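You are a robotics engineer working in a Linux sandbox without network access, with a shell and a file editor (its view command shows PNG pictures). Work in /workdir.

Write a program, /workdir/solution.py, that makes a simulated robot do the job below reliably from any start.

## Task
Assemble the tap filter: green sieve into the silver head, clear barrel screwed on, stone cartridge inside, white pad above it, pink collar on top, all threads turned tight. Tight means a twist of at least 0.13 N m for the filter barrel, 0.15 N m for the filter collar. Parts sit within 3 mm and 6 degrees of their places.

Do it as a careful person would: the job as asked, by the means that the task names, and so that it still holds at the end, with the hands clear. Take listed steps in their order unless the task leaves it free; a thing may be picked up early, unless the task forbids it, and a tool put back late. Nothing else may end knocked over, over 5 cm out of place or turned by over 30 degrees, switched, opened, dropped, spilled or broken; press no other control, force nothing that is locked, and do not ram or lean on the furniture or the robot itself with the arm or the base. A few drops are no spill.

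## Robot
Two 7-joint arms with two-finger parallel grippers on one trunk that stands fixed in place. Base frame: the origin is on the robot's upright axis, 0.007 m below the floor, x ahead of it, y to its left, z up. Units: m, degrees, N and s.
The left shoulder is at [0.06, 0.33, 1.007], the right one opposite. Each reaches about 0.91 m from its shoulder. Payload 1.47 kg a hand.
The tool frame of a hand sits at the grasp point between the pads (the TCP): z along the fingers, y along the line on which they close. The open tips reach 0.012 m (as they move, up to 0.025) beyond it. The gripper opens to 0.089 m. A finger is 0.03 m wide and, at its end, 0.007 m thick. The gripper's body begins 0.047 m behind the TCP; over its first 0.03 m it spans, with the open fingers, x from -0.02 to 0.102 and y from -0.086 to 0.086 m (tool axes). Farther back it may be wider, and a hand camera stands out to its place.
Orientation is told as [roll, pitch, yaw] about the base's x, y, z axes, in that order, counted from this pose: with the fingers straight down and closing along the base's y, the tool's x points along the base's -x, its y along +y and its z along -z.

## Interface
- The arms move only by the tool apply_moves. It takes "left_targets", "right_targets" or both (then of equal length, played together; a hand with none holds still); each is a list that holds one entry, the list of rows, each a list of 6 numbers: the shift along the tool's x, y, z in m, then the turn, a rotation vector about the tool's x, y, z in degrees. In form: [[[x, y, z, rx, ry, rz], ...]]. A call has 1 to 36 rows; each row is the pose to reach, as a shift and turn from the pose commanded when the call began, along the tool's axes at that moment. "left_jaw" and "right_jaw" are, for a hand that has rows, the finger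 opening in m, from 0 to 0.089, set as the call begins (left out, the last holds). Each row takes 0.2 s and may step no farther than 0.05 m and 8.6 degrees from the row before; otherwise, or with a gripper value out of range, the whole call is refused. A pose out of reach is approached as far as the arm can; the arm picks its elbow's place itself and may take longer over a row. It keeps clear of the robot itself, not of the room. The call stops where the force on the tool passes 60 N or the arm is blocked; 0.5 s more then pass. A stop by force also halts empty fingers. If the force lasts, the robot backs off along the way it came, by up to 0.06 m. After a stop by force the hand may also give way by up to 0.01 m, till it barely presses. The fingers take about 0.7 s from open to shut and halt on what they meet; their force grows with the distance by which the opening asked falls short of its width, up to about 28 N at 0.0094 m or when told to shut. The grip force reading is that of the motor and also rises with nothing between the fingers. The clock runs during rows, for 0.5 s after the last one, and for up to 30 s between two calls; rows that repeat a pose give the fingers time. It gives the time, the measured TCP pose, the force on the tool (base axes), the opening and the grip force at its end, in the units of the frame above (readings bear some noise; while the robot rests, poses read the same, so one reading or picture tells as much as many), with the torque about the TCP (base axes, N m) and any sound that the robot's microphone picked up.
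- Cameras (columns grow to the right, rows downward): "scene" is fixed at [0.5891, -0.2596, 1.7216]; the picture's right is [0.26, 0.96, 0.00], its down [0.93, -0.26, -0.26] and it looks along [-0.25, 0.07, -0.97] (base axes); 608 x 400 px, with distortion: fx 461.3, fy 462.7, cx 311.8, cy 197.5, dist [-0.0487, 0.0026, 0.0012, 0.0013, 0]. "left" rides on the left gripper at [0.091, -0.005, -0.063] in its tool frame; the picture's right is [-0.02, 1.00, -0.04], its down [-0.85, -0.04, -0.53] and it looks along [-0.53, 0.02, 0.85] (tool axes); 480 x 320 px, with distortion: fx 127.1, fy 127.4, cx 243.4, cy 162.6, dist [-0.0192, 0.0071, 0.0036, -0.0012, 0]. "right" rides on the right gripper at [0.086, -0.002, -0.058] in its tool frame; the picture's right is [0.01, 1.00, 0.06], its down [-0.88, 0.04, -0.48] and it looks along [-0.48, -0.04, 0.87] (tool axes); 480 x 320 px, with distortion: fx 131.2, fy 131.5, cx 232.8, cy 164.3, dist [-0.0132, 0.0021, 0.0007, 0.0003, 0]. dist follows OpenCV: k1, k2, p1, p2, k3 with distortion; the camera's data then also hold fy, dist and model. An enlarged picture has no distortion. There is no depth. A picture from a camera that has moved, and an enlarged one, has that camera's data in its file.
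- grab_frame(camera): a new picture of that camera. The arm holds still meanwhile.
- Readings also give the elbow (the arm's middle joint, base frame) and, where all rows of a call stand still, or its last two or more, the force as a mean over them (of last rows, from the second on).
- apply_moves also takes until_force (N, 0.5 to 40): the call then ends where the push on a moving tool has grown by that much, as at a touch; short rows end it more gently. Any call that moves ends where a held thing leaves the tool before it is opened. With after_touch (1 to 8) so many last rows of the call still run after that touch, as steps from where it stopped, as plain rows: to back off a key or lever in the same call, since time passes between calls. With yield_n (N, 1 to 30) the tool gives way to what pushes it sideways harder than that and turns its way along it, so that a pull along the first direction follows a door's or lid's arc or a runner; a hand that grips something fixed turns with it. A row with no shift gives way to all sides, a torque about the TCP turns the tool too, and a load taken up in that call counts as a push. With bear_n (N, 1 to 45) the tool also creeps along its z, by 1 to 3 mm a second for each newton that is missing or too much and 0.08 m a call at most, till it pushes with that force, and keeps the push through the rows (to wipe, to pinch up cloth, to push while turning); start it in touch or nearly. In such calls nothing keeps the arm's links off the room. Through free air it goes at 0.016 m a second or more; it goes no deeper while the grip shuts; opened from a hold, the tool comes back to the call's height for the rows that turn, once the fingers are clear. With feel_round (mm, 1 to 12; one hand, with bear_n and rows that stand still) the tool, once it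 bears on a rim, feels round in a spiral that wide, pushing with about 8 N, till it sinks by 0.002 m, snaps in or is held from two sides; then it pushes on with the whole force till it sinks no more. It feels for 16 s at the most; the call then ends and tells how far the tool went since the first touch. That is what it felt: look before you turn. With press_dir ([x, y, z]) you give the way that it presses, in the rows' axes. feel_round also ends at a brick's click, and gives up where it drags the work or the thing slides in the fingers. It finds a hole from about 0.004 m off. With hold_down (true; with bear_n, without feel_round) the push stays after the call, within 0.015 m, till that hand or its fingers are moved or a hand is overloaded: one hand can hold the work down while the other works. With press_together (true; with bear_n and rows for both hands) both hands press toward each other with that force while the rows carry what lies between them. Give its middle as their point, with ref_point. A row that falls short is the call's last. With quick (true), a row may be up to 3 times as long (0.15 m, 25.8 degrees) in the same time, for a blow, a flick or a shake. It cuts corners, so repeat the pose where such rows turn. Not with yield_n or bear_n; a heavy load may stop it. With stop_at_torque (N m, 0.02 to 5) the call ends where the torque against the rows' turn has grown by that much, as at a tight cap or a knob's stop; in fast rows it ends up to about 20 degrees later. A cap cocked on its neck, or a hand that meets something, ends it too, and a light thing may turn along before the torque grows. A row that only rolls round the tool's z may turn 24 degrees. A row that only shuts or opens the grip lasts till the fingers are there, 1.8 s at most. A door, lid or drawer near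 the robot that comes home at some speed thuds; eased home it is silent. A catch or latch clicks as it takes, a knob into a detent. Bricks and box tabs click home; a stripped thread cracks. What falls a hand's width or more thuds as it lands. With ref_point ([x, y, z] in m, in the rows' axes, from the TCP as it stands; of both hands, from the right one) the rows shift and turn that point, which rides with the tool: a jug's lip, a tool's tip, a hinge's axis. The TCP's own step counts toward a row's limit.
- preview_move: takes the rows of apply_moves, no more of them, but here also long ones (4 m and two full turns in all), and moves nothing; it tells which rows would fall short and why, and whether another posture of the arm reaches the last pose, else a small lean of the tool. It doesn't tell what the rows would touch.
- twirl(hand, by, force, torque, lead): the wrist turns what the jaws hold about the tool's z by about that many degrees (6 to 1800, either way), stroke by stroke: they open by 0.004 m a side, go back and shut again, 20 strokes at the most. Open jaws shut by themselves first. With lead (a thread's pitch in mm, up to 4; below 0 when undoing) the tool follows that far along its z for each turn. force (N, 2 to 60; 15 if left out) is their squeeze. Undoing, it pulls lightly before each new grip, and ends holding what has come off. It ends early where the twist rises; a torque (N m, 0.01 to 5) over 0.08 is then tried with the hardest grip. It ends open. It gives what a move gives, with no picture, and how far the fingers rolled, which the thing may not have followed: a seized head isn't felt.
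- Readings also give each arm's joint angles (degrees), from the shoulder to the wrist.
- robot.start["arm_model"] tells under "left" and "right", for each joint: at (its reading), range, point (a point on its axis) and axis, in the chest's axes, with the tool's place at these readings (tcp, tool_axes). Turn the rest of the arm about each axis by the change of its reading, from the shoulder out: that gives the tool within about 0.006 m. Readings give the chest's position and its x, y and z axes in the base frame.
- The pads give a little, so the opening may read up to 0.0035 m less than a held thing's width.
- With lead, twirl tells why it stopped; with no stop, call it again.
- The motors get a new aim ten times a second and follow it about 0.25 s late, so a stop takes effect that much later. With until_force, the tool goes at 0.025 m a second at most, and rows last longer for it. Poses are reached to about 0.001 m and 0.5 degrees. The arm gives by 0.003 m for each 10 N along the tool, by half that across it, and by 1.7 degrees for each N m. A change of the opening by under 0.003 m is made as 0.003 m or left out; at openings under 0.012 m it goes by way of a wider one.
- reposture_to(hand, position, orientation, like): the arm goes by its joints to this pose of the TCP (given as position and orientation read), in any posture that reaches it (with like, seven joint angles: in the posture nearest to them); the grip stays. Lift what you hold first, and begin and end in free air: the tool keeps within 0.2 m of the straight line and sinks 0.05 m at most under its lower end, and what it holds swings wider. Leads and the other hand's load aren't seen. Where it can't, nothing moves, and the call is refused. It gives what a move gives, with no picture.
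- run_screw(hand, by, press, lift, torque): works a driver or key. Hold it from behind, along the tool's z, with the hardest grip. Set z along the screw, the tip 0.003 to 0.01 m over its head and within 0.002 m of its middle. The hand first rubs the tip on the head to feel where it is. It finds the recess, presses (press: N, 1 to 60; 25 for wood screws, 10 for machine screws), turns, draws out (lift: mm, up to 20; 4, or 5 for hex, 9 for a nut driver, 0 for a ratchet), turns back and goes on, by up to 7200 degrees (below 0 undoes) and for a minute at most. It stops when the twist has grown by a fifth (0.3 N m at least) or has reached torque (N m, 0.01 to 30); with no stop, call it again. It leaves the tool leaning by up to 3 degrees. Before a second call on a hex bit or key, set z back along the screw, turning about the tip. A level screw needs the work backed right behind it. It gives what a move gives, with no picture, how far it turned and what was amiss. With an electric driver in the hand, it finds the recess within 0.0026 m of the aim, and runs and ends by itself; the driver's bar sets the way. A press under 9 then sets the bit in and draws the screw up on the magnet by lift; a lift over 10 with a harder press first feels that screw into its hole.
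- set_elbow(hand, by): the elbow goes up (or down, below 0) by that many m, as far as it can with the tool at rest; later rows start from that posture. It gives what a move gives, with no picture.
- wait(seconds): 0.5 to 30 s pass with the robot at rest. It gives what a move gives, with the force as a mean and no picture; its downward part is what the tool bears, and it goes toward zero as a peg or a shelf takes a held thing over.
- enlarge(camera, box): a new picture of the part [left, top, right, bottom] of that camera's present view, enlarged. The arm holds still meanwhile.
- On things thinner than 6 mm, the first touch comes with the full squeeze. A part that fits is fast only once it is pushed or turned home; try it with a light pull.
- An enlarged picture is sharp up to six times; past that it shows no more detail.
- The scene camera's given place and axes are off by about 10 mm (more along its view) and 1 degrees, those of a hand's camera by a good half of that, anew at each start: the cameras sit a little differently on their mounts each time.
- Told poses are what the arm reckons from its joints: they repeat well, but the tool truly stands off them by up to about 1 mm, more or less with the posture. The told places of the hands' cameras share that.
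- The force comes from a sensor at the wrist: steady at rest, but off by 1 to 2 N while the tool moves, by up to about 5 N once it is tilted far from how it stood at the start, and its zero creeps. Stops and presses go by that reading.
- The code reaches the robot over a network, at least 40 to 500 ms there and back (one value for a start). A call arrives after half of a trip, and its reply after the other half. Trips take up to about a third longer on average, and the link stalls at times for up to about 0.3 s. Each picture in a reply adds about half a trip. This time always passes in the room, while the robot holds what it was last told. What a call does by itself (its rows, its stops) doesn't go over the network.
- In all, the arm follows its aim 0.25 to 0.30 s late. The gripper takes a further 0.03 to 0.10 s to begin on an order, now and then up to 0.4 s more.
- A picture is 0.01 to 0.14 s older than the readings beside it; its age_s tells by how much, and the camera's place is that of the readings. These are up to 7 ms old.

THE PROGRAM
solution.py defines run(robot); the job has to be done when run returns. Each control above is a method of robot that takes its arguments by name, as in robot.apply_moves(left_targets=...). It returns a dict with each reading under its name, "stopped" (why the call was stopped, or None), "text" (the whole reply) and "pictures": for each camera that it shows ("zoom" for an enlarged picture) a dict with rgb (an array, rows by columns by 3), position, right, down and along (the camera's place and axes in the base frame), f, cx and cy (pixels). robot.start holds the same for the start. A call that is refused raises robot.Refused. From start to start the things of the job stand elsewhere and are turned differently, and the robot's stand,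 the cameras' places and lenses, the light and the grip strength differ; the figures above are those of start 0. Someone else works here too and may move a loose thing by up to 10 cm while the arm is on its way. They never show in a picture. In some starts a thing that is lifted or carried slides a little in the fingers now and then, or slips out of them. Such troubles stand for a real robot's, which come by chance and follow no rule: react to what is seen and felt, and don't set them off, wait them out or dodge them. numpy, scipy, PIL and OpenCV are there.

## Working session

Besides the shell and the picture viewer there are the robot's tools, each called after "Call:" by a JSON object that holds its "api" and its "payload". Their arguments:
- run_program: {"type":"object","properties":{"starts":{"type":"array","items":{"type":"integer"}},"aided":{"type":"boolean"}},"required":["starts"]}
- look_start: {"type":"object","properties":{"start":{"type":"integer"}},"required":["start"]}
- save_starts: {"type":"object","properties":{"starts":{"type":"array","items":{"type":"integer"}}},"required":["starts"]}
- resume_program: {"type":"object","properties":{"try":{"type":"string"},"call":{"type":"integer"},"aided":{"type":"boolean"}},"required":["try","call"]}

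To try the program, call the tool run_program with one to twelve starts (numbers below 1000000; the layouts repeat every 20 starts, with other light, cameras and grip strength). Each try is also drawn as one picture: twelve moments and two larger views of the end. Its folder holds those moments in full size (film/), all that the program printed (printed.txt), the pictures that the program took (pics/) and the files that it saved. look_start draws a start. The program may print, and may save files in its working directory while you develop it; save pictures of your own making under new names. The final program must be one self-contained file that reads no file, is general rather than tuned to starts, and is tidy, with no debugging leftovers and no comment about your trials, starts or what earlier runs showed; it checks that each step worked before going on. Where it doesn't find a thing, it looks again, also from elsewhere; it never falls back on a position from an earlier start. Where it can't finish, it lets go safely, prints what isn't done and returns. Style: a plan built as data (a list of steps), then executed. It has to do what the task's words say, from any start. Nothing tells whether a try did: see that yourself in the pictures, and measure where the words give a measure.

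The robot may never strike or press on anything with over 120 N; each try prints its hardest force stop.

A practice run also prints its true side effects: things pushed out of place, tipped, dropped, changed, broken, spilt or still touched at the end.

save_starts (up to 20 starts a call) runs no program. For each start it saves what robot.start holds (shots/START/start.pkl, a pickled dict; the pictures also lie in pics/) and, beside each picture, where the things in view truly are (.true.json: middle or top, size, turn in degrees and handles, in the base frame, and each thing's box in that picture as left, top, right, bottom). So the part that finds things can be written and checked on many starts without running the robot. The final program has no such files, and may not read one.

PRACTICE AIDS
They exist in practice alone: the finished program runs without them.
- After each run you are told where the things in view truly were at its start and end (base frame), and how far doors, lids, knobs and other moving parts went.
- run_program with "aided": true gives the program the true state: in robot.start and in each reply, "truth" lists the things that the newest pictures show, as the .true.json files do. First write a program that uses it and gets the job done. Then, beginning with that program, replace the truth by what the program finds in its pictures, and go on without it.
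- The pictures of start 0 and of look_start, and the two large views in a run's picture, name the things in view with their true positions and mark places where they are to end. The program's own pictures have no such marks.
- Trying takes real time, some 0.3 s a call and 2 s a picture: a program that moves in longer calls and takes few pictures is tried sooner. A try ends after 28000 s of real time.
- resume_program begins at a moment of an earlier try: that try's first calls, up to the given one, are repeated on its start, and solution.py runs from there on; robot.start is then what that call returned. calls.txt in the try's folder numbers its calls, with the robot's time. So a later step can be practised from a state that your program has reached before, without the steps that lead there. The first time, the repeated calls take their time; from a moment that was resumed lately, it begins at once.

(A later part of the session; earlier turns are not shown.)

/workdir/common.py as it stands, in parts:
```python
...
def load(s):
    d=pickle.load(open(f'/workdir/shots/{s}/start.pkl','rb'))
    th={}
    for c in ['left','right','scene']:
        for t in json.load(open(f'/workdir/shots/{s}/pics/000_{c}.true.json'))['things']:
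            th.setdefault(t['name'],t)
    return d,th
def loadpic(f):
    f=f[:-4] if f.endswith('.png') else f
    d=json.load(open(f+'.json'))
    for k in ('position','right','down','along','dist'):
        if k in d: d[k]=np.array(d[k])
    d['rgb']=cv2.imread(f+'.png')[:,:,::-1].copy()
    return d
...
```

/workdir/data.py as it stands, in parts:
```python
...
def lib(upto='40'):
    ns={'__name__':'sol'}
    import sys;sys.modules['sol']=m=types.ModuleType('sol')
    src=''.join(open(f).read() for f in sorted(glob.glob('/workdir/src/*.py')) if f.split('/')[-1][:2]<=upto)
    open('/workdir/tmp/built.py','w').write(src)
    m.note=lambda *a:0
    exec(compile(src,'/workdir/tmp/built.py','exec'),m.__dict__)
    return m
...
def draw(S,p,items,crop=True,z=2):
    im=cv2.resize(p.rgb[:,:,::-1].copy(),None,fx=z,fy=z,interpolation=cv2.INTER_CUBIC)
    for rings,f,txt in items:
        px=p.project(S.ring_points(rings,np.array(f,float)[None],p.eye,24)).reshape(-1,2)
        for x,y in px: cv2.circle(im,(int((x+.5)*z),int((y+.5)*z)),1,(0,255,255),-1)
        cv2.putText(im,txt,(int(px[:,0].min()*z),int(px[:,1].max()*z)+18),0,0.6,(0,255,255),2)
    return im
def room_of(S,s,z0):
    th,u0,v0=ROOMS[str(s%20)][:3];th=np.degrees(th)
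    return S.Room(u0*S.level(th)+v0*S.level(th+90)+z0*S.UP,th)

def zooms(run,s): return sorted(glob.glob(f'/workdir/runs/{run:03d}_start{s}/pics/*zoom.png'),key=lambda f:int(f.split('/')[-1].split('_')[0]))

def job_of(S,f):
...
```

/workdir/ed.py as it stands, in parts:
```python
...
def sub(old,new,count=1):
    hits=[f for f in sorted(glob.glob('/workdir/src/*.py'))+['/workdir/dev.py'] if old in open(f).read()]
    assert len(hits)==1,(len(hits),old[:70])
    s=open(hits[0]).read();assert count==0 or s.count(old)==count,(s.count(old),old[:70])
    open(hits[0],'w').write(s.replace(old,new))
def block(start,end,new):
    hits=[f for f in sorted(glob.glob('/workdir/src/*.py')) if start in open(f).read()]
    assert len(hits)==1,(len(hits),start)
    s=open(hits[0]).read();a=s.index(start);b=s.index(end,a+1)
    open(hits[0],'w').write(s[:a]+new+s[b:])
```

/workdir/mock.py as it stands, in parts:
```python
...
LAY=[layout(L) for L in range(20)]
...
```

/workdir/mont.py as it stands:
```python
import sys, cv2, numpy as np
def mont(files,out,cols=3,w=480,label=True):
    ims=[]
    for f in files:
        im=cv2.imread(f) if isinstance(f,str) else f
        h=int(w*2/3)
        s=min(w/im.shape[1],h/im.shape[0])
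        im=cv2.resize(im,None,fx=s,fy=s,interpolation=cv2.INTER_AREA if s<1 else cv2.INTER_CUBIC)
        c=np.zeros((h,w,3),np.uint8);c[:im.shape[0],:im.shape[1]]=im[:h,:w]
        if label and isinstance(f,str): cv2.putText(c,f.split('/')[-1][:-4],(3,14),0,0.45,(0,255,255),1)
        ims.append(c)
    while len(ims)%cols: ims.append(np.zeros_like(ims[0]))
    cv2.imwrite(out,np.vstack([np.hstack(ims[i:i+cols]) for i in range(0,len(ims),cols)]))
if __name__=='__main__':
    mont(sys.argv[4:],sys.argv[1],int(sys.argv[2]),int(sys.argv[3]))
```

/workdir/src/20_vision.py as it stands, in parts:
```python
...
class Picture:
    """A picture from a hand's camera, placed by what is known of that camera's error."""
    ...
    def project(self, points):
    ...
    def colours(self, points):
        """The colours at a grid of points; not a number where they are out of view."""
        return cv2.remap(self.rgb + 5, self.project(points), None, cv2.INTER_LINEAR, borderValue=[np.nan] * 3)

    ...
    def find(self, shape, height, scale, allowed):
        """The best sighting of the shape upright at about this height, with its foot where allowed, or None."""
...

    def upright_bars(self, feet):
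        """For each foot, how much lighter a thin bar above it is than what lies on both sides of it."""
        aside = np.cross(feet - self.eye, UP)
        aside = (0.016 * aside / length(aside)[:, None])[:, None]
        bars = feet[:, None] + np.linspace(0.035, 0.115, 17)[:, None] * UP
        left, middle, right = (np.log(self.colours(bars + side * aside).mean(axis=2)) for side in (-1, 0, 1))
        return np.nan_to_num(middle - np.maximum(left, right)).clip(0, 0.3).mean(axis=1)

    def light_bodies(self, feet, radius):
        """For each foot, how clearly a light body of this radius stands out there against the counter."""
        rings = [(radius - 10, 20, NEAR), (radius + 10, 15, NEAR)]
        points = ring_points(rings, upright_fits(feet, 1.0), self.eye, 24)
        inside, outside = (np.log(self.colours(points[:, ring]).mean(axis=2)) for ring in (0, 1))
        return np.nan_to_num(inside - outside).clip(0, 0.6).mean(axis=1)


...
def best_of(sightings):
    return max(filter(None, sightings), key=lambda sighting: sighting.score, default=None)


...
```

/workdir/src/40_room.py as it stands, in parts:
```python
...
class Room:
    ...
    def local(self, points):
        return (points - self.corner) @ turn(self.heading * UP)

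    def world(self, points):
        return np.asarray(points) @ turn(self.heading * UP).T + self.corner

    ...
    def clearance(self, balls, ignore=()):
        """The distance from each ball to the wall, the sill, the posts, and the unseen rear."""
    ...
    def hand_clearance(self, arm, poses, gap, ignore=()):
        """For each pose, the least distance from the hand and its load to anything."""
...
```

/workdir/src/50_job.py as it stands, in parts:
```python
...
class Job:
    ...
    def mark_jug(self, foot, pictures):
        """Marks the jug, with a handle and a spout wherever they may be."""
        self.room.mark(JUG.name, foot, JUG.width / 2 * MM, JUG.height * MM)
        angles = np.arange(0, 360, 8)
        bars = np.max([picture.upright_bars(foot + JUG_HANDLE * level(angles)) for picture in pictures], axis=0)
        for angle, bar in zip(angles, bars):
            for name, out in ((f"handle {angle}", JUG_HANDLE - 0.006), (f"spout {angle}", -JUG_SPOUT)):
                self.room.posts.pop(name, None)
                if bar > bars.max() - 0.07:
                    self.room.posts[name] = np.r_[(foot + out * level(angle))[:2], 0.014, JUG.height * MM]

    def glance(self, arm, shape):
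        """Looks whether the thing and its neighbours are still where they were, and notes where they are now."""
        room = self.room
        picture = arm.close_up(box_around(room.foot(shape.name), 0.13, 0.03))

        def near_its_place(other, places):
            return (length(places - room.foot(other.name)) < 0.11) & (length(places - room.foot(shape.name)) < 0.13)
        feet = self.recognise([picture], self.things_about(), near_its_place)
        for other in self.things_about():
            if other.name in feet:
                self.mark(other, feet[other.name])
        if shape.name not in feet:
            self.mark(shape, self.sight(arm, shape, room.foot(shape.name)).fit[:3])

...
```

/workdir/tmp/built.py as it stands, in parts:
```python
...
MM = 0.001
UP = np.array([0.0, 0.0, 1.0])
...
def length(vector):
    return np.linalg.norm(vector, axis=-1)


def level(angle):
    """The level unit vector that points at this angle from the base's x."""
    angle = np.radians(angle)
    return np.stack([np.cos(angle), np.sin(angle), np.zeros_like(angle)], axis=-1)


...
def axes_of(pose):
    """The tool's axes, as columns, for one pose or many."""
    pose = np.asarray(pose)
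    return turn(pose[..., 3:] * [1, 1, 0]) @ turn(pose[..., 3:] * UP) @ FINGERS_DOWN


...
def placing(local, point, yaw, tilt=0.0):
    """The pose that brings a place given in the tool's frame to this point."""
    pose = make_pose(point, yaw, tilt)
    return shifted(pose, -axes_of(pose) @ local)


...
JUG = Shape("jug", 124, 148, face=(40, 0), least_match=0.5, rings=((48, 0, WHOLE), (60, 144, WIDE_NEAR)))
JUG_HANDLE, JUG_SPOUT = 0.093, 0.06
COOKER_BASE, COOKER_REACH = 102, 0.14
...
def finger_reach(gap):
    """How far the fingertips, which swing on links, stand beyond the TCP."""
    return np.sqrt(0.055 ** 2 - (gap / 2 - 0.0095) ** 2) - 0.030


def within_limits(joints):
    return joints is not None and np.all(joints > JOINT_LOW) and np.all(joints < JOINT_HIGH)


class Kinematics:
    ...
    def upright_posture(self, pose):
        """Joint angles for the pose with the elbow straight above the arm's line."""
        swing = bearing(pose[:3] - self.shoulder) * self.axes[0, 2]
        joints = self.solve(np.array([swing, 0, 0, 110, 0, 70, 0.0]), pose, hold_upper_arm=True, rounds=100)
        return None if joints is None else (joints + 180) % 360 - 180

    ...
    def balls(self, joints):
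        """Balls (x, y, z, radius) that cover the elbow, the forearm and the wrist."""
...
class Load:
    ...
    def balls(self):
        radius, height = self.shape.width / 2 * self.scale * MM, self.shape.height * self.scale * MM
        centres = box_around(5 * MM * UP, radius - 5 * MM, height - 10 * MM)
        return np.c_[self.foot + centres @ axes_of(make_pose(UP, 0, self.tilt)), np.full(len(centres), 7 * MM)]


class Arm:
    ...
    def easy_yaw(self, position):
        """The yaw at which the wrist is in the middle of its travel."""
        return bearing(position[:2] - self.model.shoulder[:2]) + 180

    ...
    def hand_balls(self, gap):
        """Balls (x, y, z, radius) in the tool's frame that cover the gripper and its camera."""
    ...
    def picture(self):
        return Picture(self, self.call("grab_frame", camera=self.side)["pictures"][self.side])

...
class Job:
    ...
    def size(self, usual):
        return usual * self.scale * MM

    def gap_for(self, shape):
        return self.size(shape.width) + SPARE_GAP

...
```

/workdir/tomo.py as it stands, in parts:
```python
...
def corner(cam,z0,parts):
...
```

```bash
cd /workdir && cat m1.py m3.py; grep -E "MAP|camera|calibrating" runs/040_start81/log.txt runs/040_start97/log.txt | cut -c1-200
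```

```text
from mock import *
S.TRIES_PER_STEP=1
import collections
tr=S.Job.try_reach
def why(room,arm,path,gap,ignore):
    if room.hand_clearance(arm,S.along([path[0],*path],.01),gap,ignore).min()<S.WORK_MARGIN: return 'hand'
    q=arm.model.upright_posture(path[0])
    if q is None: return 'noik'
    if np.any(q<S.JOINT_LOW) or np.any(q>S.JOINT_HIGH): return 'lim%d'%(np.argmax((q<S.JOINT_LOW)|(q>S.JOINT_HIGH))+1)
    if room.clearance(arm.model.balls(q)).min()<=S.ARM_MARGIN: return 'arm%d'%room.clearance(arm.model.balls(q)).argmin()
    if not room.allows(arm,path,gap,ignore): return 'track'
    return 'route'
last=[]
def t(j,arm,paths,gap,ignore=()):
    seen=[]
    def g():
        for p in paths: seen.append(p);yield p
    r=tr(j,arm,g(),gap,ignore)
    if r is None: last.append('   %s %s %s at %s q%s'%(arm.side,'<'.join(f.name for f in traceback.extract_stack()[-2:-5:-1]),dict(collections.Counter(why(j.room,arm,p,gap,ignore) for p in seen[:200])),j.room.local(arm.position),arm.joints.round()))
    return r
S.Job.try_reach=t
for s in sys.argv[1:]:
    last.clear();print(line(int(s))[2]);print(*last[-2:],sep='\n')
from mock import *
S.TRIES_PER_STEP=1
job,W,*_=mock(int(sys.argv[1]));name=sys.argv[2];sh=[p for p in S.PARTS if p.name==name][0];room=job.room
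print({k:room.local(np.r_[v[:2],0])[:2].round(3).tolist() for k,v in room.posts.items()})
foot=room.foot(name)
for arm in (job.right,job.left):
  print(arm.side,'dist',S.length((foot-arm.model.shoulder)[:2]))
  for tilt in (-60,-50,-40,-30,30,40,50,60,70):
    sine=np.sin(np.radians(abs(tilt)));row=''
    for dy in np.arange(-180,180,10):
        pose=S.placing(np.array([-0.012*np.sign(tilt),0,S.finger_reach(job.size(sh.width))]),foot+(job.size(sh.grip)+.003*sine)*S.UP,arm.easy_yaw(foot)+dy,tilt)
        c=room.hand_clearance(arm,pose,job.gap_for(sh),[name])[0];q=arm.model.upright_posture(pose)
        row+='%3d%s'%(max(-99,min(99,c*1000)),' ' if q is None else 'L' if not S.within_limits(q) else 'a' if room.clearance(arm.model.balls(q)).min()<.012 else '*') if c>-.02 else '  . '
    print('%3d'%tilt,row)
runs/040_start81/log.txt:   MAP tim[-0.  2.] col[-2. -5.] sie[0. 1.] car[-1. -2.] pad[3. 4.] bar[ 5. -2.] hea[ 4. -2.] z0 -8.0 scale 0.970/1.009
runs/040_start81/log.txt:## call 18 t=38 cpu=5 calibrate the right camera
runs/040_start81/log.txt:   calibrating on collar
runs/040_start81/log.txt:   camera [-1.83 -1.07 -5.94 -0.09 -0.44  1.16] 1.002 0.553 9
runs/040_start81/log.txt:   MAP tim[1. 4.] col[-1.  1.] sie[-1.  1.] car[-1.  1.] pad[-2.  1.] bar[-1.  1.] hea[-0. -0.] z0 0.0 scale 1.002/1.009
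runs/040_start81/log.txt:   calibrating on collar
runs/040_start81/log.txt:   camera [-0.14  2.35 -5.97  0.36 -0.22 -0.05] 1.003 0.563 9
runs/040_start97/log.txt:   MAP tim[-5.  5.] col[-5.  5.] sie[-5. 11.] car[-6.  3.] pad[-8. 12.] bar[-4.  8.] hea[-4.  7.] z0 4.0 scale 0.970/1.009
runs/040_start97/log.txt:## call 22 t=42 cpu=5 calibrate the right camera
runs/040_start97/log.txt:   calibrating on cartridge
runs/040_start97/log.txt:   camera [ 3.63 -3.46 -3.08  0.25  0.05  0.17] 1.017 0.415 9
runs/040_start97/log.txt:   MAP tim[4. 2.] col[0. 1.] sie[1. 0.] car[-0.  0.] pad[1. 1.] bar[ 0. -0.] hea[0. 1.] z0 0.3 scale 1.017/1.009
runs/040_start97/log.txt:   calibrating on collar
```

```bash
cd /workdir && cat > g1.py <<'E'
from data import *
import sys
S=lib('50');np.set_printoptions(precision=3,suppress=True,linewidth=200)
job=job_of(S,sorted(glob.glob(sys.argv[1]+'/state*.pkl'))[0]);name=sys.argv[2];sh=[p for p in S.PARTS if p.name==name][0];room=job.room
print({k:room.local(np.r_[v[:2],0])[:2].round(3).tolist() for k,v in room.posts.items()},'cooker',room.cooker,'seen',room.seen_depth,'doubt',room.doubt,'corner',room.corner,room.heading)
L=int(sys.argv[1].split('start')[1]);r=room_of(S,L,0);print('true',r.corner,r.heading)
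foot=room.foot(name)
for arm in (job.right,job.left):
  print(arm.side,'dist',S.length((foot-arm.model.shoulder)[:2]))
  print('   ',''.join('%3d '%d for d in np.arange(-120,121,10)))
  for tilt in (-50,-30,-10,0,10,20,30,40,50,55,60,64,70):
    sine=np.sin(np.radians(abs(tilt)));row=''
    for dy in np.arange(-120,121,10):
        yaw=arm.easy_yaw(foot)+dy
        pose=S.placing(np.array([-0.012*np.sign(tilt),0,S.finger_reach(job.size(sh.width))]),foot+(job.size(sh.grip)+.003*sine)*S.UP-np.sign(tilt) * max(abs(tilt) - 40, 0) * .001 / 4*S.level(yaw),yaw,tilt)
        c=room.hand_clearance(arm,pose,job.gap_for(sh),[name])[0];q=arm.model.upright_posture(pose)
        row+='%3d%s'%(max(-99,min(99,c*1000)),' ' if q is None else 'L' if not S.within_limits(q) else 'a' if room.clearance(arm.model.balls(q)).min()<.012 else '*') if c>-.02 else '  . '
    if any(c in row for c in 'La*'): print('%3d'%tilt,row)
E
python3 g1.py runs/040_start81 pad; python3 g1.py runs/040_start97 pad
```

```text
{'timer': [0.287, 0.461], 'jug': [0.394, 0.35], 'collar': [0.076, 0.443], 'pad': [0.428, 0.186], 'handle 320': [0.42, 0.267], 'spout 320': [0.376, 0.408], 'head': [0.094, 0.266]} cooker None seen 0.48417466838486967 doubt 0.0 corner [ 0.645 -0.241  0.758] 32.5
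true [ 0.64  -0.239  0.   ] 32.5
right dist 0.9703994018391717
    -120 -110 -100 -90 -80 -70 -60 -50 -40 -30 -20 -10   0  10  20  30  40  50  60  70  80  90 100 110 120 
left dist 0.8660949351445617
    -120 -110 -100 -90 -80 -70 -60 -50 -40 -30 -20 -10   0  10  20  30  40  50  60  70  80  90 100 110 120 
 40   .   .   .   .   .   .   .   .   .   .   .   . -17L-14 -14  -7   6   6   6   7   8  10  13   2  -8 
 50   .   .   .   .   .   .   .   .   .   .   .   . -19a-14a-13a  0  11  22  26  25  21  18  16   6  -6 
 55   .   .   .   .   .   .   .   .   .   .   .   . -19a-14a-10a  2L 14  22  26  26  22  18  16   8  -4 
 60   .   .   .   .   .   .   .   .   .   .   .   . -18a-14a -7*  4* 16  16  16  16  16  16  15   2  -6 
 64   .   .   .   .   .   .   .   .   .   .   .   . -17a-14a -6*  5*  8   8   8   8   8   8   8  -3 -12 
 70   .   .   .   .   .   .   .   .   .   .   .   . -17a-14a -5* -3* -3  -3  -3  -3  -3  -3  -3 -10 -19 
{'timer': [0.294, 0.511], 'jug': [0.303, 0.28], 'collar': [0.102, 0.407], 'pad': [0.41, 0.088], 'handle 0': [0.387, 0.3], 'spout 0': [0.244, 0.267], 'handle 8': [0.384, 0.312], 'spout 8': [0.247, 0.259], 'handle 16': [0.379, 0.323], 'spout 16': [0.25, 0.251], 'handle 24': [0.372, 0.333], 'spout 24': [0.255, 0.244], 'handle 48': [0.345, 0.356], 'spout 48': [0.274, 0.228], 'handle 56': [0.334, 0.362], 'spout 56': [0.281, 0.224], 'handle 64': [0.322, 0.365], 'spout 64': [0.289, 0.222], 'handle 104': [0.263, 0.358], 'spout 104': [0.33, 0.227], 'handle 112': [0.253, 0.352], 'spout 112': [0.337, 0.231], 'handle 128': [0.235, 0.335], 'spout 128': [0.349, 0.243], 'handle 136': [0.228, 0.325], 'spout 136': [0.354, 0.249], 'handle 144': [0.223, 0.314], 'spout 144': [0.358, 0.257], 'handle 152': [0.219, 0.303], 'spout 152': [0.361, 0.265], 'handle 160': [0.216,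 0.291], 'spout 160': [0.362, 0.273], 'handle 176': [0.217, 0.267], 'spout 176': [0.362, 0.29], 'handle 192': [0.224, 0.244], 'spout 192': [0.357, 0.306], 'handle 200': [0.23, 0.233], 'spout 200': [0.353, 0.313], 'handle 208': [0.237, 0.223], 'spout 208': [0.348, 0.32], 'handle 216': [0.246, 0.215], 'spout 216': [0.342, 0.326], 'handle 224': [0.255, 0.207], 'spout 224': [0.335, 0.331], 'handle 232': [0.266, 0.201], 'spout 232': [0.328, 0.335], 'handle 256': [0.301, 0.193], 'spout 256': [0.304, 0.34], 'handle 264': [0.313, 0.194], 'spout 264': [0.295, 0.34], 'handle 272': [0.325, 0.196], 'spout 272': [0.287, 0.338], 'handle 288': [0.347, 0.206], 'spout 288': [0.272, 0.332], 'handle 296': [0.357, 0.213], 'spout 296': [0.265, 0.327], 'handle 312': [0.374, 0.23], 'spout 312': [0.253, 0.315], 'handle 320': [0.38, 0.241], 'spout 320': [0.249, 0.308], 'handle 336': [0.388, 0.264], 'spout 336': [0.244, 0.292], 'handle 344': [0.389, 0.276], 'spout 344': [0.243, 0.283], 'handle 352': [0.389, 0.288], 'spout 352': [0.243, 0.275], 'head': [0.201, 0.452]} cooker [0.635 0.165 0.   ] seen 0.4598123242291561 doubt 0.0 corner [ 0.309 -0.62   0.746] -13.0
true [ 0.3   -0.626  0.   ] -13.25
right dist 0.7308475353418679
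    -120 -110 -100 -90 -80 -70 -60 -50 -40 -30 -20 -10   0  10  20  30  40  50  60  70  80  90 100 110 120 
-30   .   .   .   .   .   .   .   .   .   .  -7  -3 -18   .   .   .   .   .   .  -7   0  10   5*-12*  . 
-10 -13a  .   .   .   .   .   .   .   .  -7   7  10  -5 -19   .   .   .   . -10   4  22  29  17   5a -6a
 10  -5 -15   .   .   .   .   .   . -11a  0a 12a 15a  1a-10a-17a  . -19a-13a -3a 10a 15  15  14  12   3 
 20   8   2  -3  -7  -9* -8a -6a -1a  5a 13a 23a 20a 14a  8a  3a  0a  1a  5a  2a -2a -6a -9 -10  -9  -7 
 30 -14  -2  10  12  13*  4*  0* -1*  1a  4a 12a 23a 17a 10a  5a  3a -6a-13a  .   .   .   .   .   .   . 
 40   . -16   2   1  -9L  .   .   .   .   .  -9a  7a 19a 10a  3a -5a-19a  .   .   .   .   .   .   .   . 
 50   .   .  -1 -11   .   .   .   .   .   .   .   0a 21a 10a  2a-12a  .   .   .   .   .   .   .   .   . 
 55   .   .  -2 -15   .   .   .   .   .   .   .   0a 19* 10a  1a-15a  .   .   .   .   .   .   .   .   . 
 60   .   .  -4 -15   .   .   .   .   .   .   .   0L 16* 10L  0a-18a  .   .   .   .   .   .   .   .   . 
 64   .   .  -6 -12   .   .   .   .   .   .   .  -1L  8*  8L  0a-19a  .   .   .   .   .   .   .   .   . 
 70   .   .  -7 -15   .   .   .   .   .   .   .  -3L -3* -3L -3a  .   .   .   .   .   .   .   .   .   . 
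left dist 1.16649155473324
    -120 -110 -100 -90 -80 -70 -60 -50 -40 -30 -20 -10   0  10  20  30  40  50  60  70  80  90 100 110 120 
```

```bash
cd /workdir && cat z.py; python3 - <<'E'
from data import *
for s in (97,81):
    print(len(zooms(40,s)))
E
python3 z.py 40 3 480 97:19 97:20 97:21 81:19 81:20 81:21
```

```text
import sys
from data import *
# z.py run cols width start:zoom ...
run,cols,w=map(int,sys.argv[1:4]);fs=[]
for a in sys.argv[4:]:
    s,z=map(int,a.split(':'));f=f'tmp/{s}_{z}.png';cv2.imwrite(f,cv2.imread(zooms(run,s)[z-1]));fs.append(f)
import os;os.system(f'python3 mont.py tmp/m.png {cols} {w} '+' '.join(fs))
68
84
```

View /workdir/tmp/m.png

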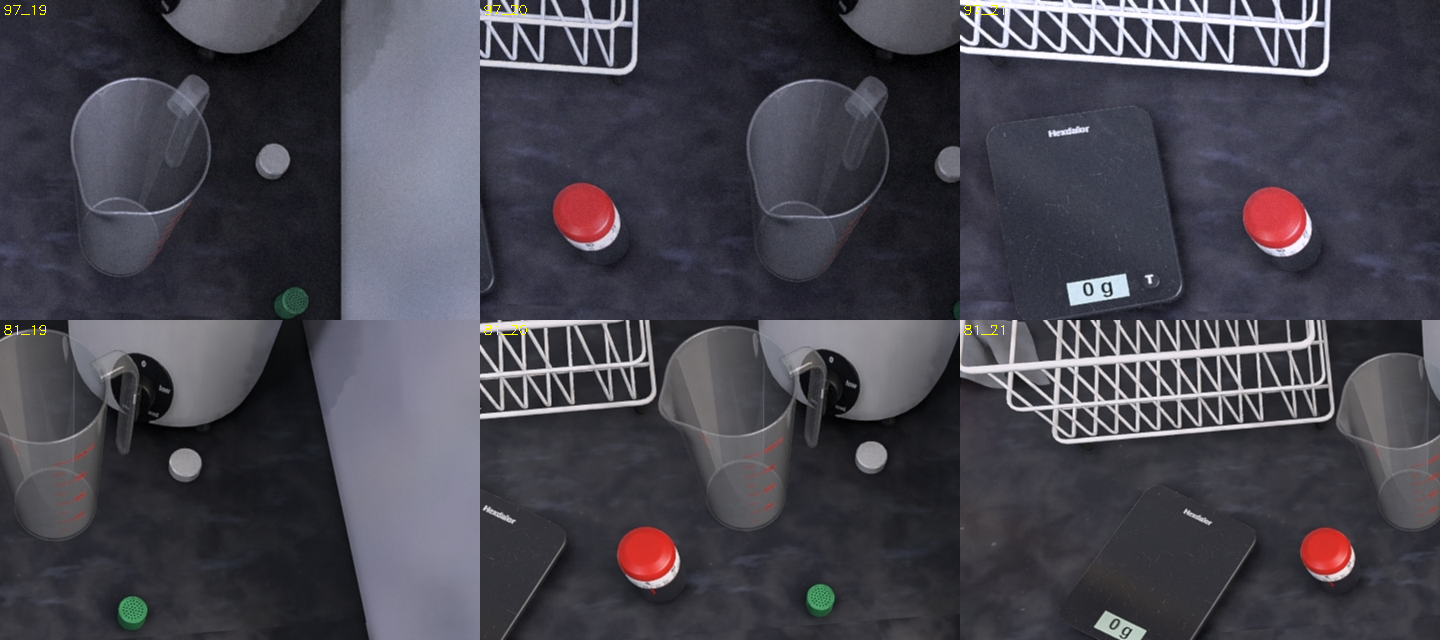

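```bash
cd /workdir && cat > g2.py <<'E'
from data import *
import sys
S=lib('50');np.set_printoptions(precision=3,suppress=True,linewidth=200)
job=job_of(S,sorted(glob.glob('runs/040_start81/state*.pkl'))[0]);sh=S.PAD;room=job.room;foot=room.foot('pad');arm=job.left
for tilt in (55,60,64):
  for dy in (15,20,25,30,35):
    yaw=arm.easy_yaw(foot)+dy;sine=np.sin(np.radians(tilt))
    pose=S.placing(np.array([-0.012,0,S.finger_reach(job.size(sh.width))]),foot+(job.size(sh.grip)+.003*sine)*S.UP-(tilt - 40) * .001 / 4*S.level(yaw),yaw,tilt)
    b=arm.hand_balls(job.gap_for(sh));w=np.c_[pose[:3]+b[:,:3]@S.axes_of(pose).T,b[:,3]]
    out=[]
    for n in ('jug','handle 320'):
        c=room.clearance(w,[k for k in room.posts if k!=n]);out.append('%s %.0f ball%s h%.3f'%(n,c.min()*1e3,b[c.argmin()],w[c.argmin(),2]-room.corner[2]))
    q=arm.model.upright_posture(pose)
    print(tilt,dy,*out,None if q is None else (q.round(),room.clearance(arm.model.balls(q)).min().round(3)))
E
python3 g2.py; ls runs/040_start97 runs/040_start97/pics | head -20; ls runs | grep -E "^0(26|33|39|40)_" | wc -l
```

```text
55 15 jug 6 ball[ 0.    -0.064 -0.06   0.014] h0.062 handle 320 -14 ball[ 0.    -0.064 -0.06   0.014] h0.062 (array([ 11.,  78.,   0.,  43., -66.,  12.,  74.]), np.float64(-0.004))
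55 20 jug 7 ball[ 0.    -0.064 -0.06   0.014] h0.062 handle 320 -10 ball[ 0.    -0.064 -0.06   0.014] h0.062 (array([ 13.,  78.,   0.,  41., -67.,  18.,  78.]), np.float64(0.008))
55 25 jug 9 ball[ 0.    -0.064 -0.06   0.014] h0.062 handle 320 -3 ball[ 0.    -0.064 -0.06   0.014] h0.062 (array([ 15.,  80.,   0.,  38., -66.,  24.,  80.]), np.float64(0.021))
55 30 jug 12 ball[ 0.    -0.064 -0.06   0.014] h0.062 handle 320 2 ball[ 0.    -0.052 -0.043  0.013] h0.052 (array([ 16.,  83.,   0.,  31., -63.,  31.,  80.]), np.float64(0.033))
55 35 jug 17 ball[ 0.    -0.064 -0.06   0.014] h0.062 handle 320 8 ball[ 0.    -0.052 -0.043  0.013] h0.052 None
60 15 jug 4 ball[ 0.    -0.064 -0.06   0.014] h0.057 handle 320 -14 ball[ 0.    -0.064 -0.06   0.014] h0.057 (array([ 11.,  78.,   0.,  42., -87.,  12.,  93.]), np.float64(0.003))
60 20 jug 5 ball[ 0.    -0.064 -0.06   0.014] h0.057 handle 320 -7 ball[ 0.    -0.052 -0.043  0.013] h0.048 (array([ 13.,  78.,   0.,  42., -84.,  18.,  95.]), np.float64(0.015))
60 25 jug 8 ball[ 0.    -0.064 -0.06   0.014] h0.057 handle 320 -2 ball[ 0.    -0.052 -0.043  0.013] h0.048 (array([ 15.,  79.,   0.,  40., -81.,  24.,  95.]), np.float64(0.027))
60 30 jug 12 ball[ 0.    -0.064 -0.06   0.014] h0.057 handle 320 4 ball[ 0.    -0.052 -0.043  0.013] h0.048 (array([ 16.,  82.,   0.,  36., -76.,  30.,  93.]), np.float64(0.039))
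60 35 jug 17 ball[ 0.    -0.064 -0.06   0.014] h0.057 handle 320 10 ball[ 0.    -0.052 -0.043  0.013] h0.048 None
64 15 jug 2 ball[ 0.    -0.064 -0.06   0.014] h0.052 handle 320 -12 ball[ 0.    -0.052 -0.043  0.013] h0.044 (array([  11.,   78.,    0.,   41., -103.,   13.,  109.]), np.float64(0.012))
64 20 jug 4 ball[ 0.    -0.064 -0.06   0.014] h0.052 handle 320 -7 ball[ 0.    -0.052 -0.043  0.013] h0.044 (array([ 13.,  78.,   0.,  42., -98.,  19., 108.]), np.float64(0.023))
64 25 jug 7 ball[ 0.    -0.064 -0.06   0.014] h0.052 handle 320 -1 ball[ 0.    -0.052 -0.043  0.013] h0.044 (array([ 15.,  79.,   0.,  41., -92.,  25., 105.]), np.float64(0.035))
64 30 jug 11 ball[ 0.    -0.064 -0.06   0.014] h0.052 handle 320 5 ball[ 0.    -0.052 -0.043  0.013] h0.044 (array([ 17.,  81.,   0.,  37., -86.,  31., 102.]), np.float64(0.047))
64 35 jug 17 ball[ 0.    -0.064 -0.06   0.014] h0.052 handle 320 11 ball[ 0.    -0.052 -0.043  0.013] h0.044 (array([ 19.,  87.,   0.,  27., -78.,  37.,  96.]), np.float64(0.041))
runs/040_start97:
calls.txt
film
film.png
log.txt
pics
plays.pkl
printed.txt
solution.py
state277.pkl
state292.pkl
state303.pkl

runs/040_start97/pics:
000_left.json
000_left.png
000_right.json
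000_right.png
000_scene.json
000_scene.png
44
```

```bash
cd /workdir && cat > j1.py <<'E'
from mock import LAY
from data import *
import re,pickle,os
S=lib('50');out=[]
for d in sorted(glob.glob('runs/0[234]*_start*')):
    run=int(d[5:8]);s=int(d.split('start')[1].split('_')[0])
    if run not in (26,33,39,40): continue
    log=open(d+'/log.txt').read()
    m=re.search(r'## call (\d+) .* measure where[^#]*## call (\d+)',log);c=re.search(r'camera \[([^\]]*)\]',log)
    if not m or not c: continue
    err=np.array(c.group(1).split(),float)*[1e-3,1e-3,1e-3,1,1,1]
    calls=[l for l in open(d+'/calls.txt')]
    z=[i for i,l in enumerate(calls) if 'enlarge' in l]
    num=lambda l:int(re.search(r'\d+',l).group())
    idx=[k for k,i in enumerate(z) if int(m.group(1))<num(calls[i])<=int(m.group(2))]
    arm=types.SimpleNamespace(camera_error=err,calibrated=True)
    fs=[zooms(run,s)[k] for k in idx];pics=[S.Picture(arm,loadpic(f)) for f in fs]
    best=None
    for z0 in (0.742,0.75,0.758):
        r=room_of(S,s,z0);uv,_,h=LAY[s%20]
        g=S.best_of(p.find(S.JUG,z0,1.0,lambda pl:S.length(pl-r.world([*uv['jug'],0]))<.08) for p in pics)
        if g and (best is None or abs(g.fit[3]-1)<abs(best.fit[3]-1)): best=g
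    if best: out.append((run,s,fs,err,best.fit,h+r.heading))
    else: print('nojug',run,s)
pickle.dump(out,open('tmp/jugs.pkl','wb'));print(len(out))
E
head -3 runs/040_start97/calls.txt | cut -c1-200; ls runs/040_start97/pics | tail -4; python3 j1.py
```

```text
1 2.8 s apply_moves
2 5.0 s apply_moves
3 8.9 s reposture_to
342_zoom.json
342_zoom.png
343_zoom.json
343_zoom.png
37
```

```bash
cd /workdir && cat > j2.py <<'E'
from data import *
import pickle
S=lib('50');D=pickle.load(open('tmp/jugs.pkl','rb'));ims=[]
LINE=np.array([(0.068,0.133),(0.076,.133),(0.084,.133)]+[(0.091,z) for z in np.linspace(.125,.04,8)])
for run,s,fs,err,fit,h in D[::3][:12]:
    arm=types.SimpleNamespace(camera_error=err,calibrated=True);pics=[S.Picture(arm,loadpic(f)) for f in fs]
    pts=fit[:3]+LINE[:,:1]*S.level(h)+LINE[:,1:]*S.UP
    p=min(pics,key=lambda p:np.abs((p.project(pts)-[240,160])/[240,160]).max())
    im=draw(S,p,[(S.JUG.rings,fit,'')])
    for x,y in p.project(pts): cv2.circle(im,(int(x*2+1),int(y*2+1)),2,(0,0,255),-1)
    c=(p.project(fit[:3]+.08*S.UP+.03*S.level(h))*2).astype(int);im=cv2.copyMakeBorder(im,200,200,200,200,0)[c[1]:c[1]+400,c[0]:c[0]+400]
    cv2.putText(im,'%d %.2f'%(s,fit[3]),(5,20),0,.6,(0,255,255),2);ims.append(cv2.resize(im,(400,400)))
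cv2.imwrite('tmp/m.png',np.vstack([np.hstack(ims[i:i+4]) for i in (0,4,8)]))
E
python3 j2.py
```

```text
[ WARN:0@0.643] global loadsave.cpp:1063 imwrite_ Unsupported depth image for selected encoder is fallbacked to CV_8U.
```

View /workdir/tmp/m.png

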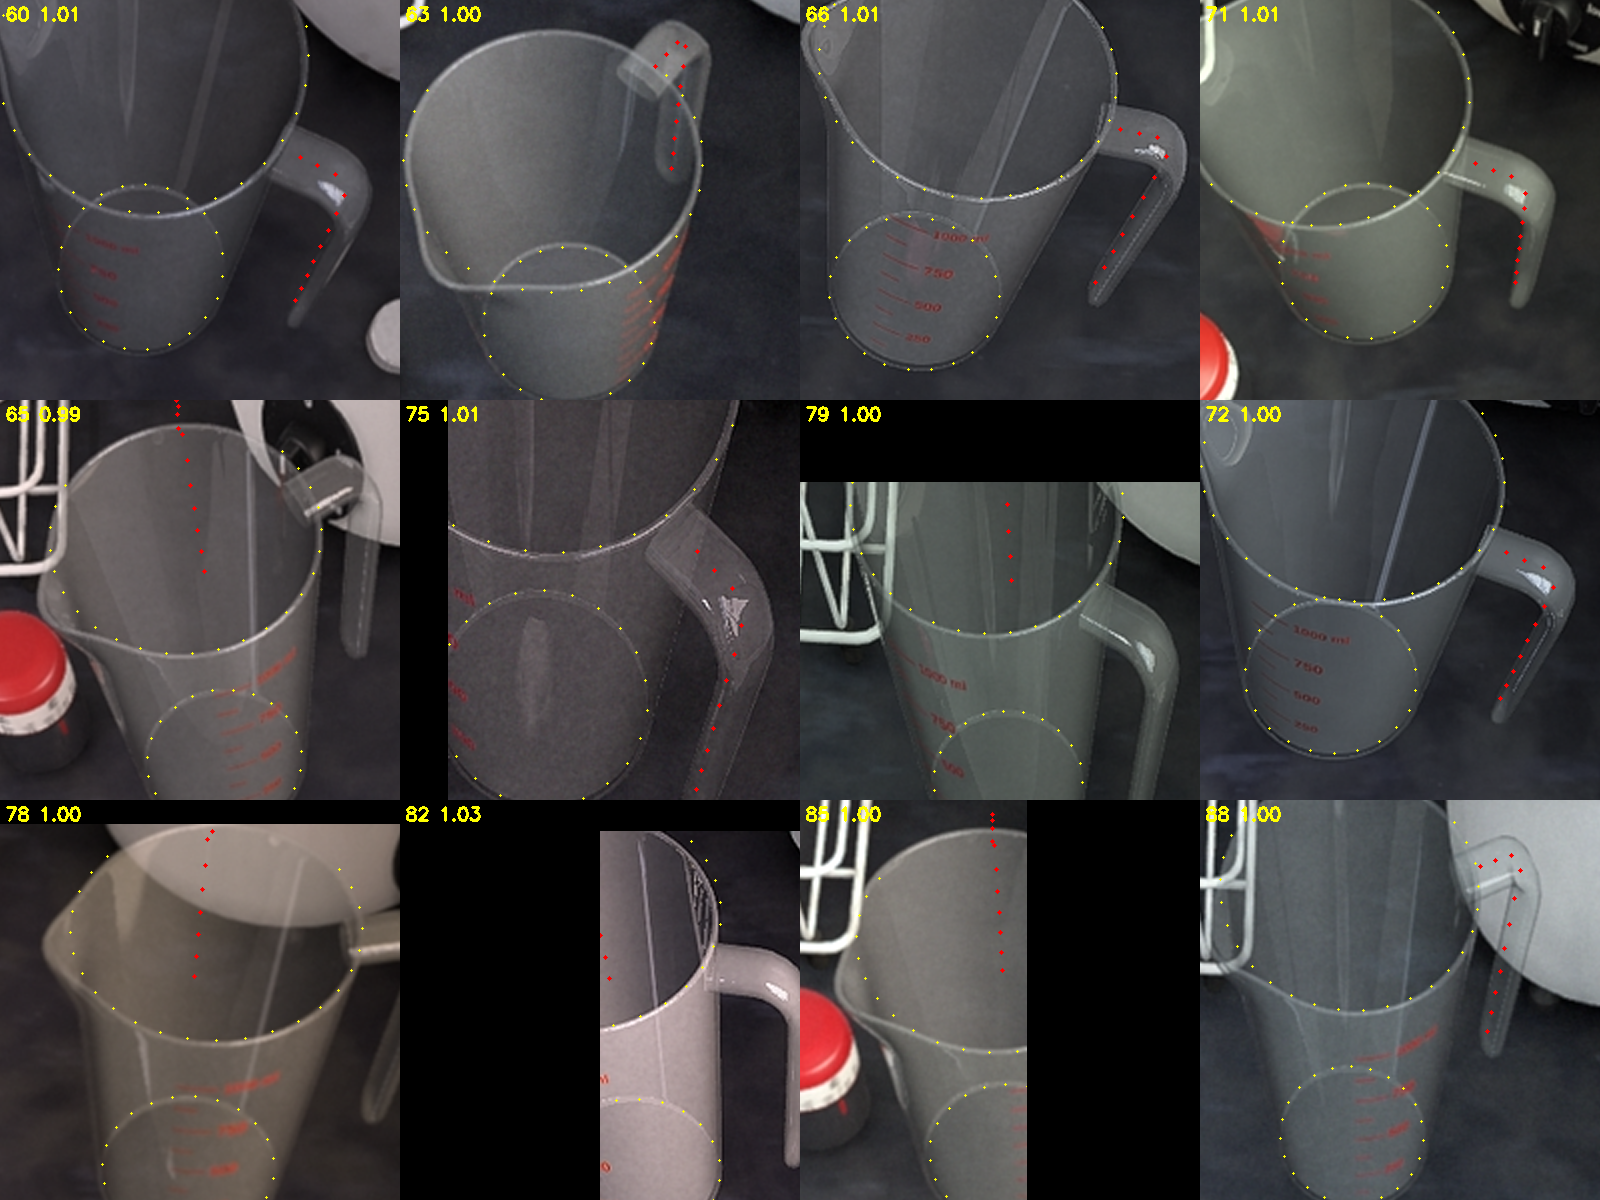

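```bash
cd /workdir && cat > j3.py <<'E'
from data import *
import pickle
S=lib('50');D=pickle.load(open('tmp/jugs.pkl','rb'))
LINE=np.array([(r,0.132) for r in (.066,.07,.074,.078,.082)]+[(0.095,z) for z in np.linspace(.11,.035,10)])
def lines(p,L):
    aside=np.cross(L-p.eye,np.gradient(L,axis=1));aside*=0.016/S.length(aside)[...,None]
    l,m,r=(np.log(p.colours(L+k*aside).mean(axis=2)) for k in (-1,0,1))
    return np.nan_to_num(m-np.maximum(l,r)).clip(-.05,.3).mean(axis=1)
for run,s,fs,err,fit,h in D:
    arm=types.SimpleNamespace(camera_error=err,calibrated=True);pics=[S.Picture(arm,loadpic(f)) for f in fs]
    A=np.arange(0,360,5);L=fit[:3]+LINE[:,:1]*S.level(A)[:,None]+LINE[:,1:]*S.UP
    b=np.max([lines(p,L) for p in pics],axis=0);a=A[b.argmax()];far=np.abs((A-a+180)%360-180)>25
    print('%d:t%.0f f%d %.2f/%.2f n%d'%(s,h%360,a,b.max(),b[far].max(),(b>.75*b.max()).sum()),end=' | ')
E
python3 j3.py
```

```text
60:t245 f240 0.28/0.07 n3 | 61:t328 f320 0.19/0.06 n2 | 62:t0 f250 0.30/0.09 n3 | 63:t321 f320 0.13/0.05 n2 | 64:t227 f230 0.29/0.05 n2 | 65:t2 f295 0.23/0.08 n2 | 66:t273 f270 0.30/0.11 n4 | 67:t292 f290 0.30/0.05 n1 | 68:t285 f280 0.12/0.04 n3 | 71:t231 f230 0.30/0.08 n3 | 60:t245 f240 0.28/0.05 n2 | 61:t328 f320 0.17/0.06 n2 | 65:t2 f295 0.21/0.09 n2 | 72:t231 f230 0.28/0.12 n3 | 74:t265 f260 0.30/0.15 n2 | 75:t222 f220 0.29/0.04 n2 | 77:t310 f310 0.21/0.07 n1 | 78:t12 f280 0.28/0.07 n2 | 79:t346 f220 0.30/0.07 n3 | 61:t328 f320 0.19/0.07 n2 | 70:t215 f215 0.25/0.04 n1 | 72:t231 f230 0.30/0.10 n3 | 73:t254 f250 0.30/0.07 n3 | 77:t310 f315 0.18/0.09 n2 | 78:t12 f280 0.28/0.09 n2 | 80:t245 f250 0.29/0.06 n2 | 81:t328 f320 0.18/0.10 n2 | 82:t0 f250 0.30/0.13 n4 | 83:t321 f325 0.11/0.08 n2 | 84:t227 f230 0.30/0.06 n2 | 85:t2 f295 0.25/0.10 n2 | 86:t273 f270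 0.30/0.14 n3 | 87:t292 f285 0.26/0.09 n2 | 88:t285 f280 0.12/0.07 n1 | 89:t254 f250 0.30/0.08 n3 | 93:t254 f250 0.30/0.05 n3 | 97:t310 f315 0.11/0.10 n3 | 
```

```bash
cd /workdir && cat ed.py && python3 - <<'E'
from ed import *
block('    def upright_bars(self, feet):','    def light_bodies(','''    def light_bars(self, lines):
        """For each line of points, how much lighter a thin bar along it is than what lies on both sides of it."""
        aside = np.cross(lines - self.eye, np.gradient(lines, axis=1))
        aside *= 0.016 / length(aside)[..., None]
        left, middle, right = (np.log(self.colours(lines + side * aside).mean(axis=2)) for side in (-1, 0, 1))
        return np.nan_to_num(middle - np.maximum(left, right)).clip(-0.05, 0.3).mean(axis=1)

''')
sub('JUG_HANDLE, JUG_SPOUT = 0.093, 0.06','''JUG_HANDLE = MM * np.vstack([np.linspace((66, 132), (82, 132), 5), np.linspace((95, 110), (95, 35), 10)])  # radius, height
JUG_EARS = (("handle", 0.088), ("spout", -0.06))''')
block('        angles = np.arange(0, 360, 8)\n','    def glance(','''        angles = np.arange(0, 360, 5)
        handles = foot + JUG_HANDLE[:, :1] * level(angles)[:, None] + JUG_HANDLE[:, 1:] * UP
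        bars = np.max([picture.light_bars(handles) for picture in pictures], axis=0)
        for (angle, bar), (ear, out) in itertools.product(zip(angles, bars), JUG_EARS):
            self.room.posts.pop(f"{ear} {angle}", None)
            if bar >= bars.max() - 0.025:
                self.room.posts[f"{ear} {angle}"] = np.r_[(foot + out * level(angle))[:2], 0.013, JUG.height * MM]

''')
E
grep -n "def light_bodies" -B10 src/20_vision.py | head -30; grep -n "def glance" -B14 src/50_job.py
```

```text
import glob
def sub(old,new,count=1):
    hits=[f for f in sorted(glob.glob('/workdir/src/*.py'))+['/workdir/dev.py'] if old in open(f).read()]
    assert len(hits)==1,(len(hits),old[:70])
    s=open(hits[0]).read();assert count==0 or s.count(old)==count,(s.count(old),old[:70])
    open(hits[0],'w').write(s.replace(old,new))
def block(start,end,new):
    hits=[f for f in sorted(glob.glob('/workdir/src/*.py')) if start in open(f).read()]
    assert len(hits)==1,(len(hits),start)
    s=open(hits[0]).read();a=s.index(start);b=s.index(end,a+1)
    open(hits[0],'w').write(s[:a]+new+s[b:])
152-        front, wall, corner, heading = max(map(lines, headings), key=lambda found: found[0] + found[1] / 2)
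153-        return (corner, heading) if front > 12 and wall > 9 else None
154-
155-    def light_bars(self, lines):
156-        """For each line of points, how much lighter a thin bar along it is than what lies on both sides of it."""
157-        aside = np.cross(lines - self.eye, np.gradient(lines, axis=1))
158-        aside *= 0.016 / length(aside)[..., None]
159-        left, middle, right = (np.log(self.colours(lines + side * aside).mean(axis=2)) for side in (-1, 0, 1))
160-        return np.nan_to_num(middle - np.maximum(left, right)).clip(-0.05, 0.3).mean(axis=1)
161-
162:    def light_bodies(self, feet, radius):
140-        if missing:
141-            raise Setback("not found standing on the counter: " + ", ".join(missing))
142-
143-    def mark_jug(self, foot, pictures):
144-        """Marks the jug, with a handle and a spout wherever they may be."""
145-        self.room.mark(JUG.name, foot, JUG.width / 2 * MM, JUG.height * MM)
146-        angles = np.arange(0, 360, 5)
147-        handles = foot + JUG_HANDLE[:, :1] * level(angles)[:, None] + JUG_HANDLE[:, 1:] * UP
148-        bars = np.max([picture.light_bars(handles) for picture in pictures], axis=0)
149-        for (angle, bar), (ear, out) in itertools.product(zip(angles, bars), JUG_EARS):
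150-            self.room.posts.pop(f"{ear} {angle}", None)
151-            if bar >= bars.max() - 0.025:
152-                self.room.posts[f"{ear} {angle}"] = np.r_[(foot + out * level(angle))[:2], 0.013, JUG.height * MM]
153-
154:    def glance(self, arm, shape):
```

```bash
cd /workdir && python3 z.py 40 3 480 89:45 89:46 89:47 89:48 89:49 89:50 89:51 89:52 89:53
```

```text
(no output)
```

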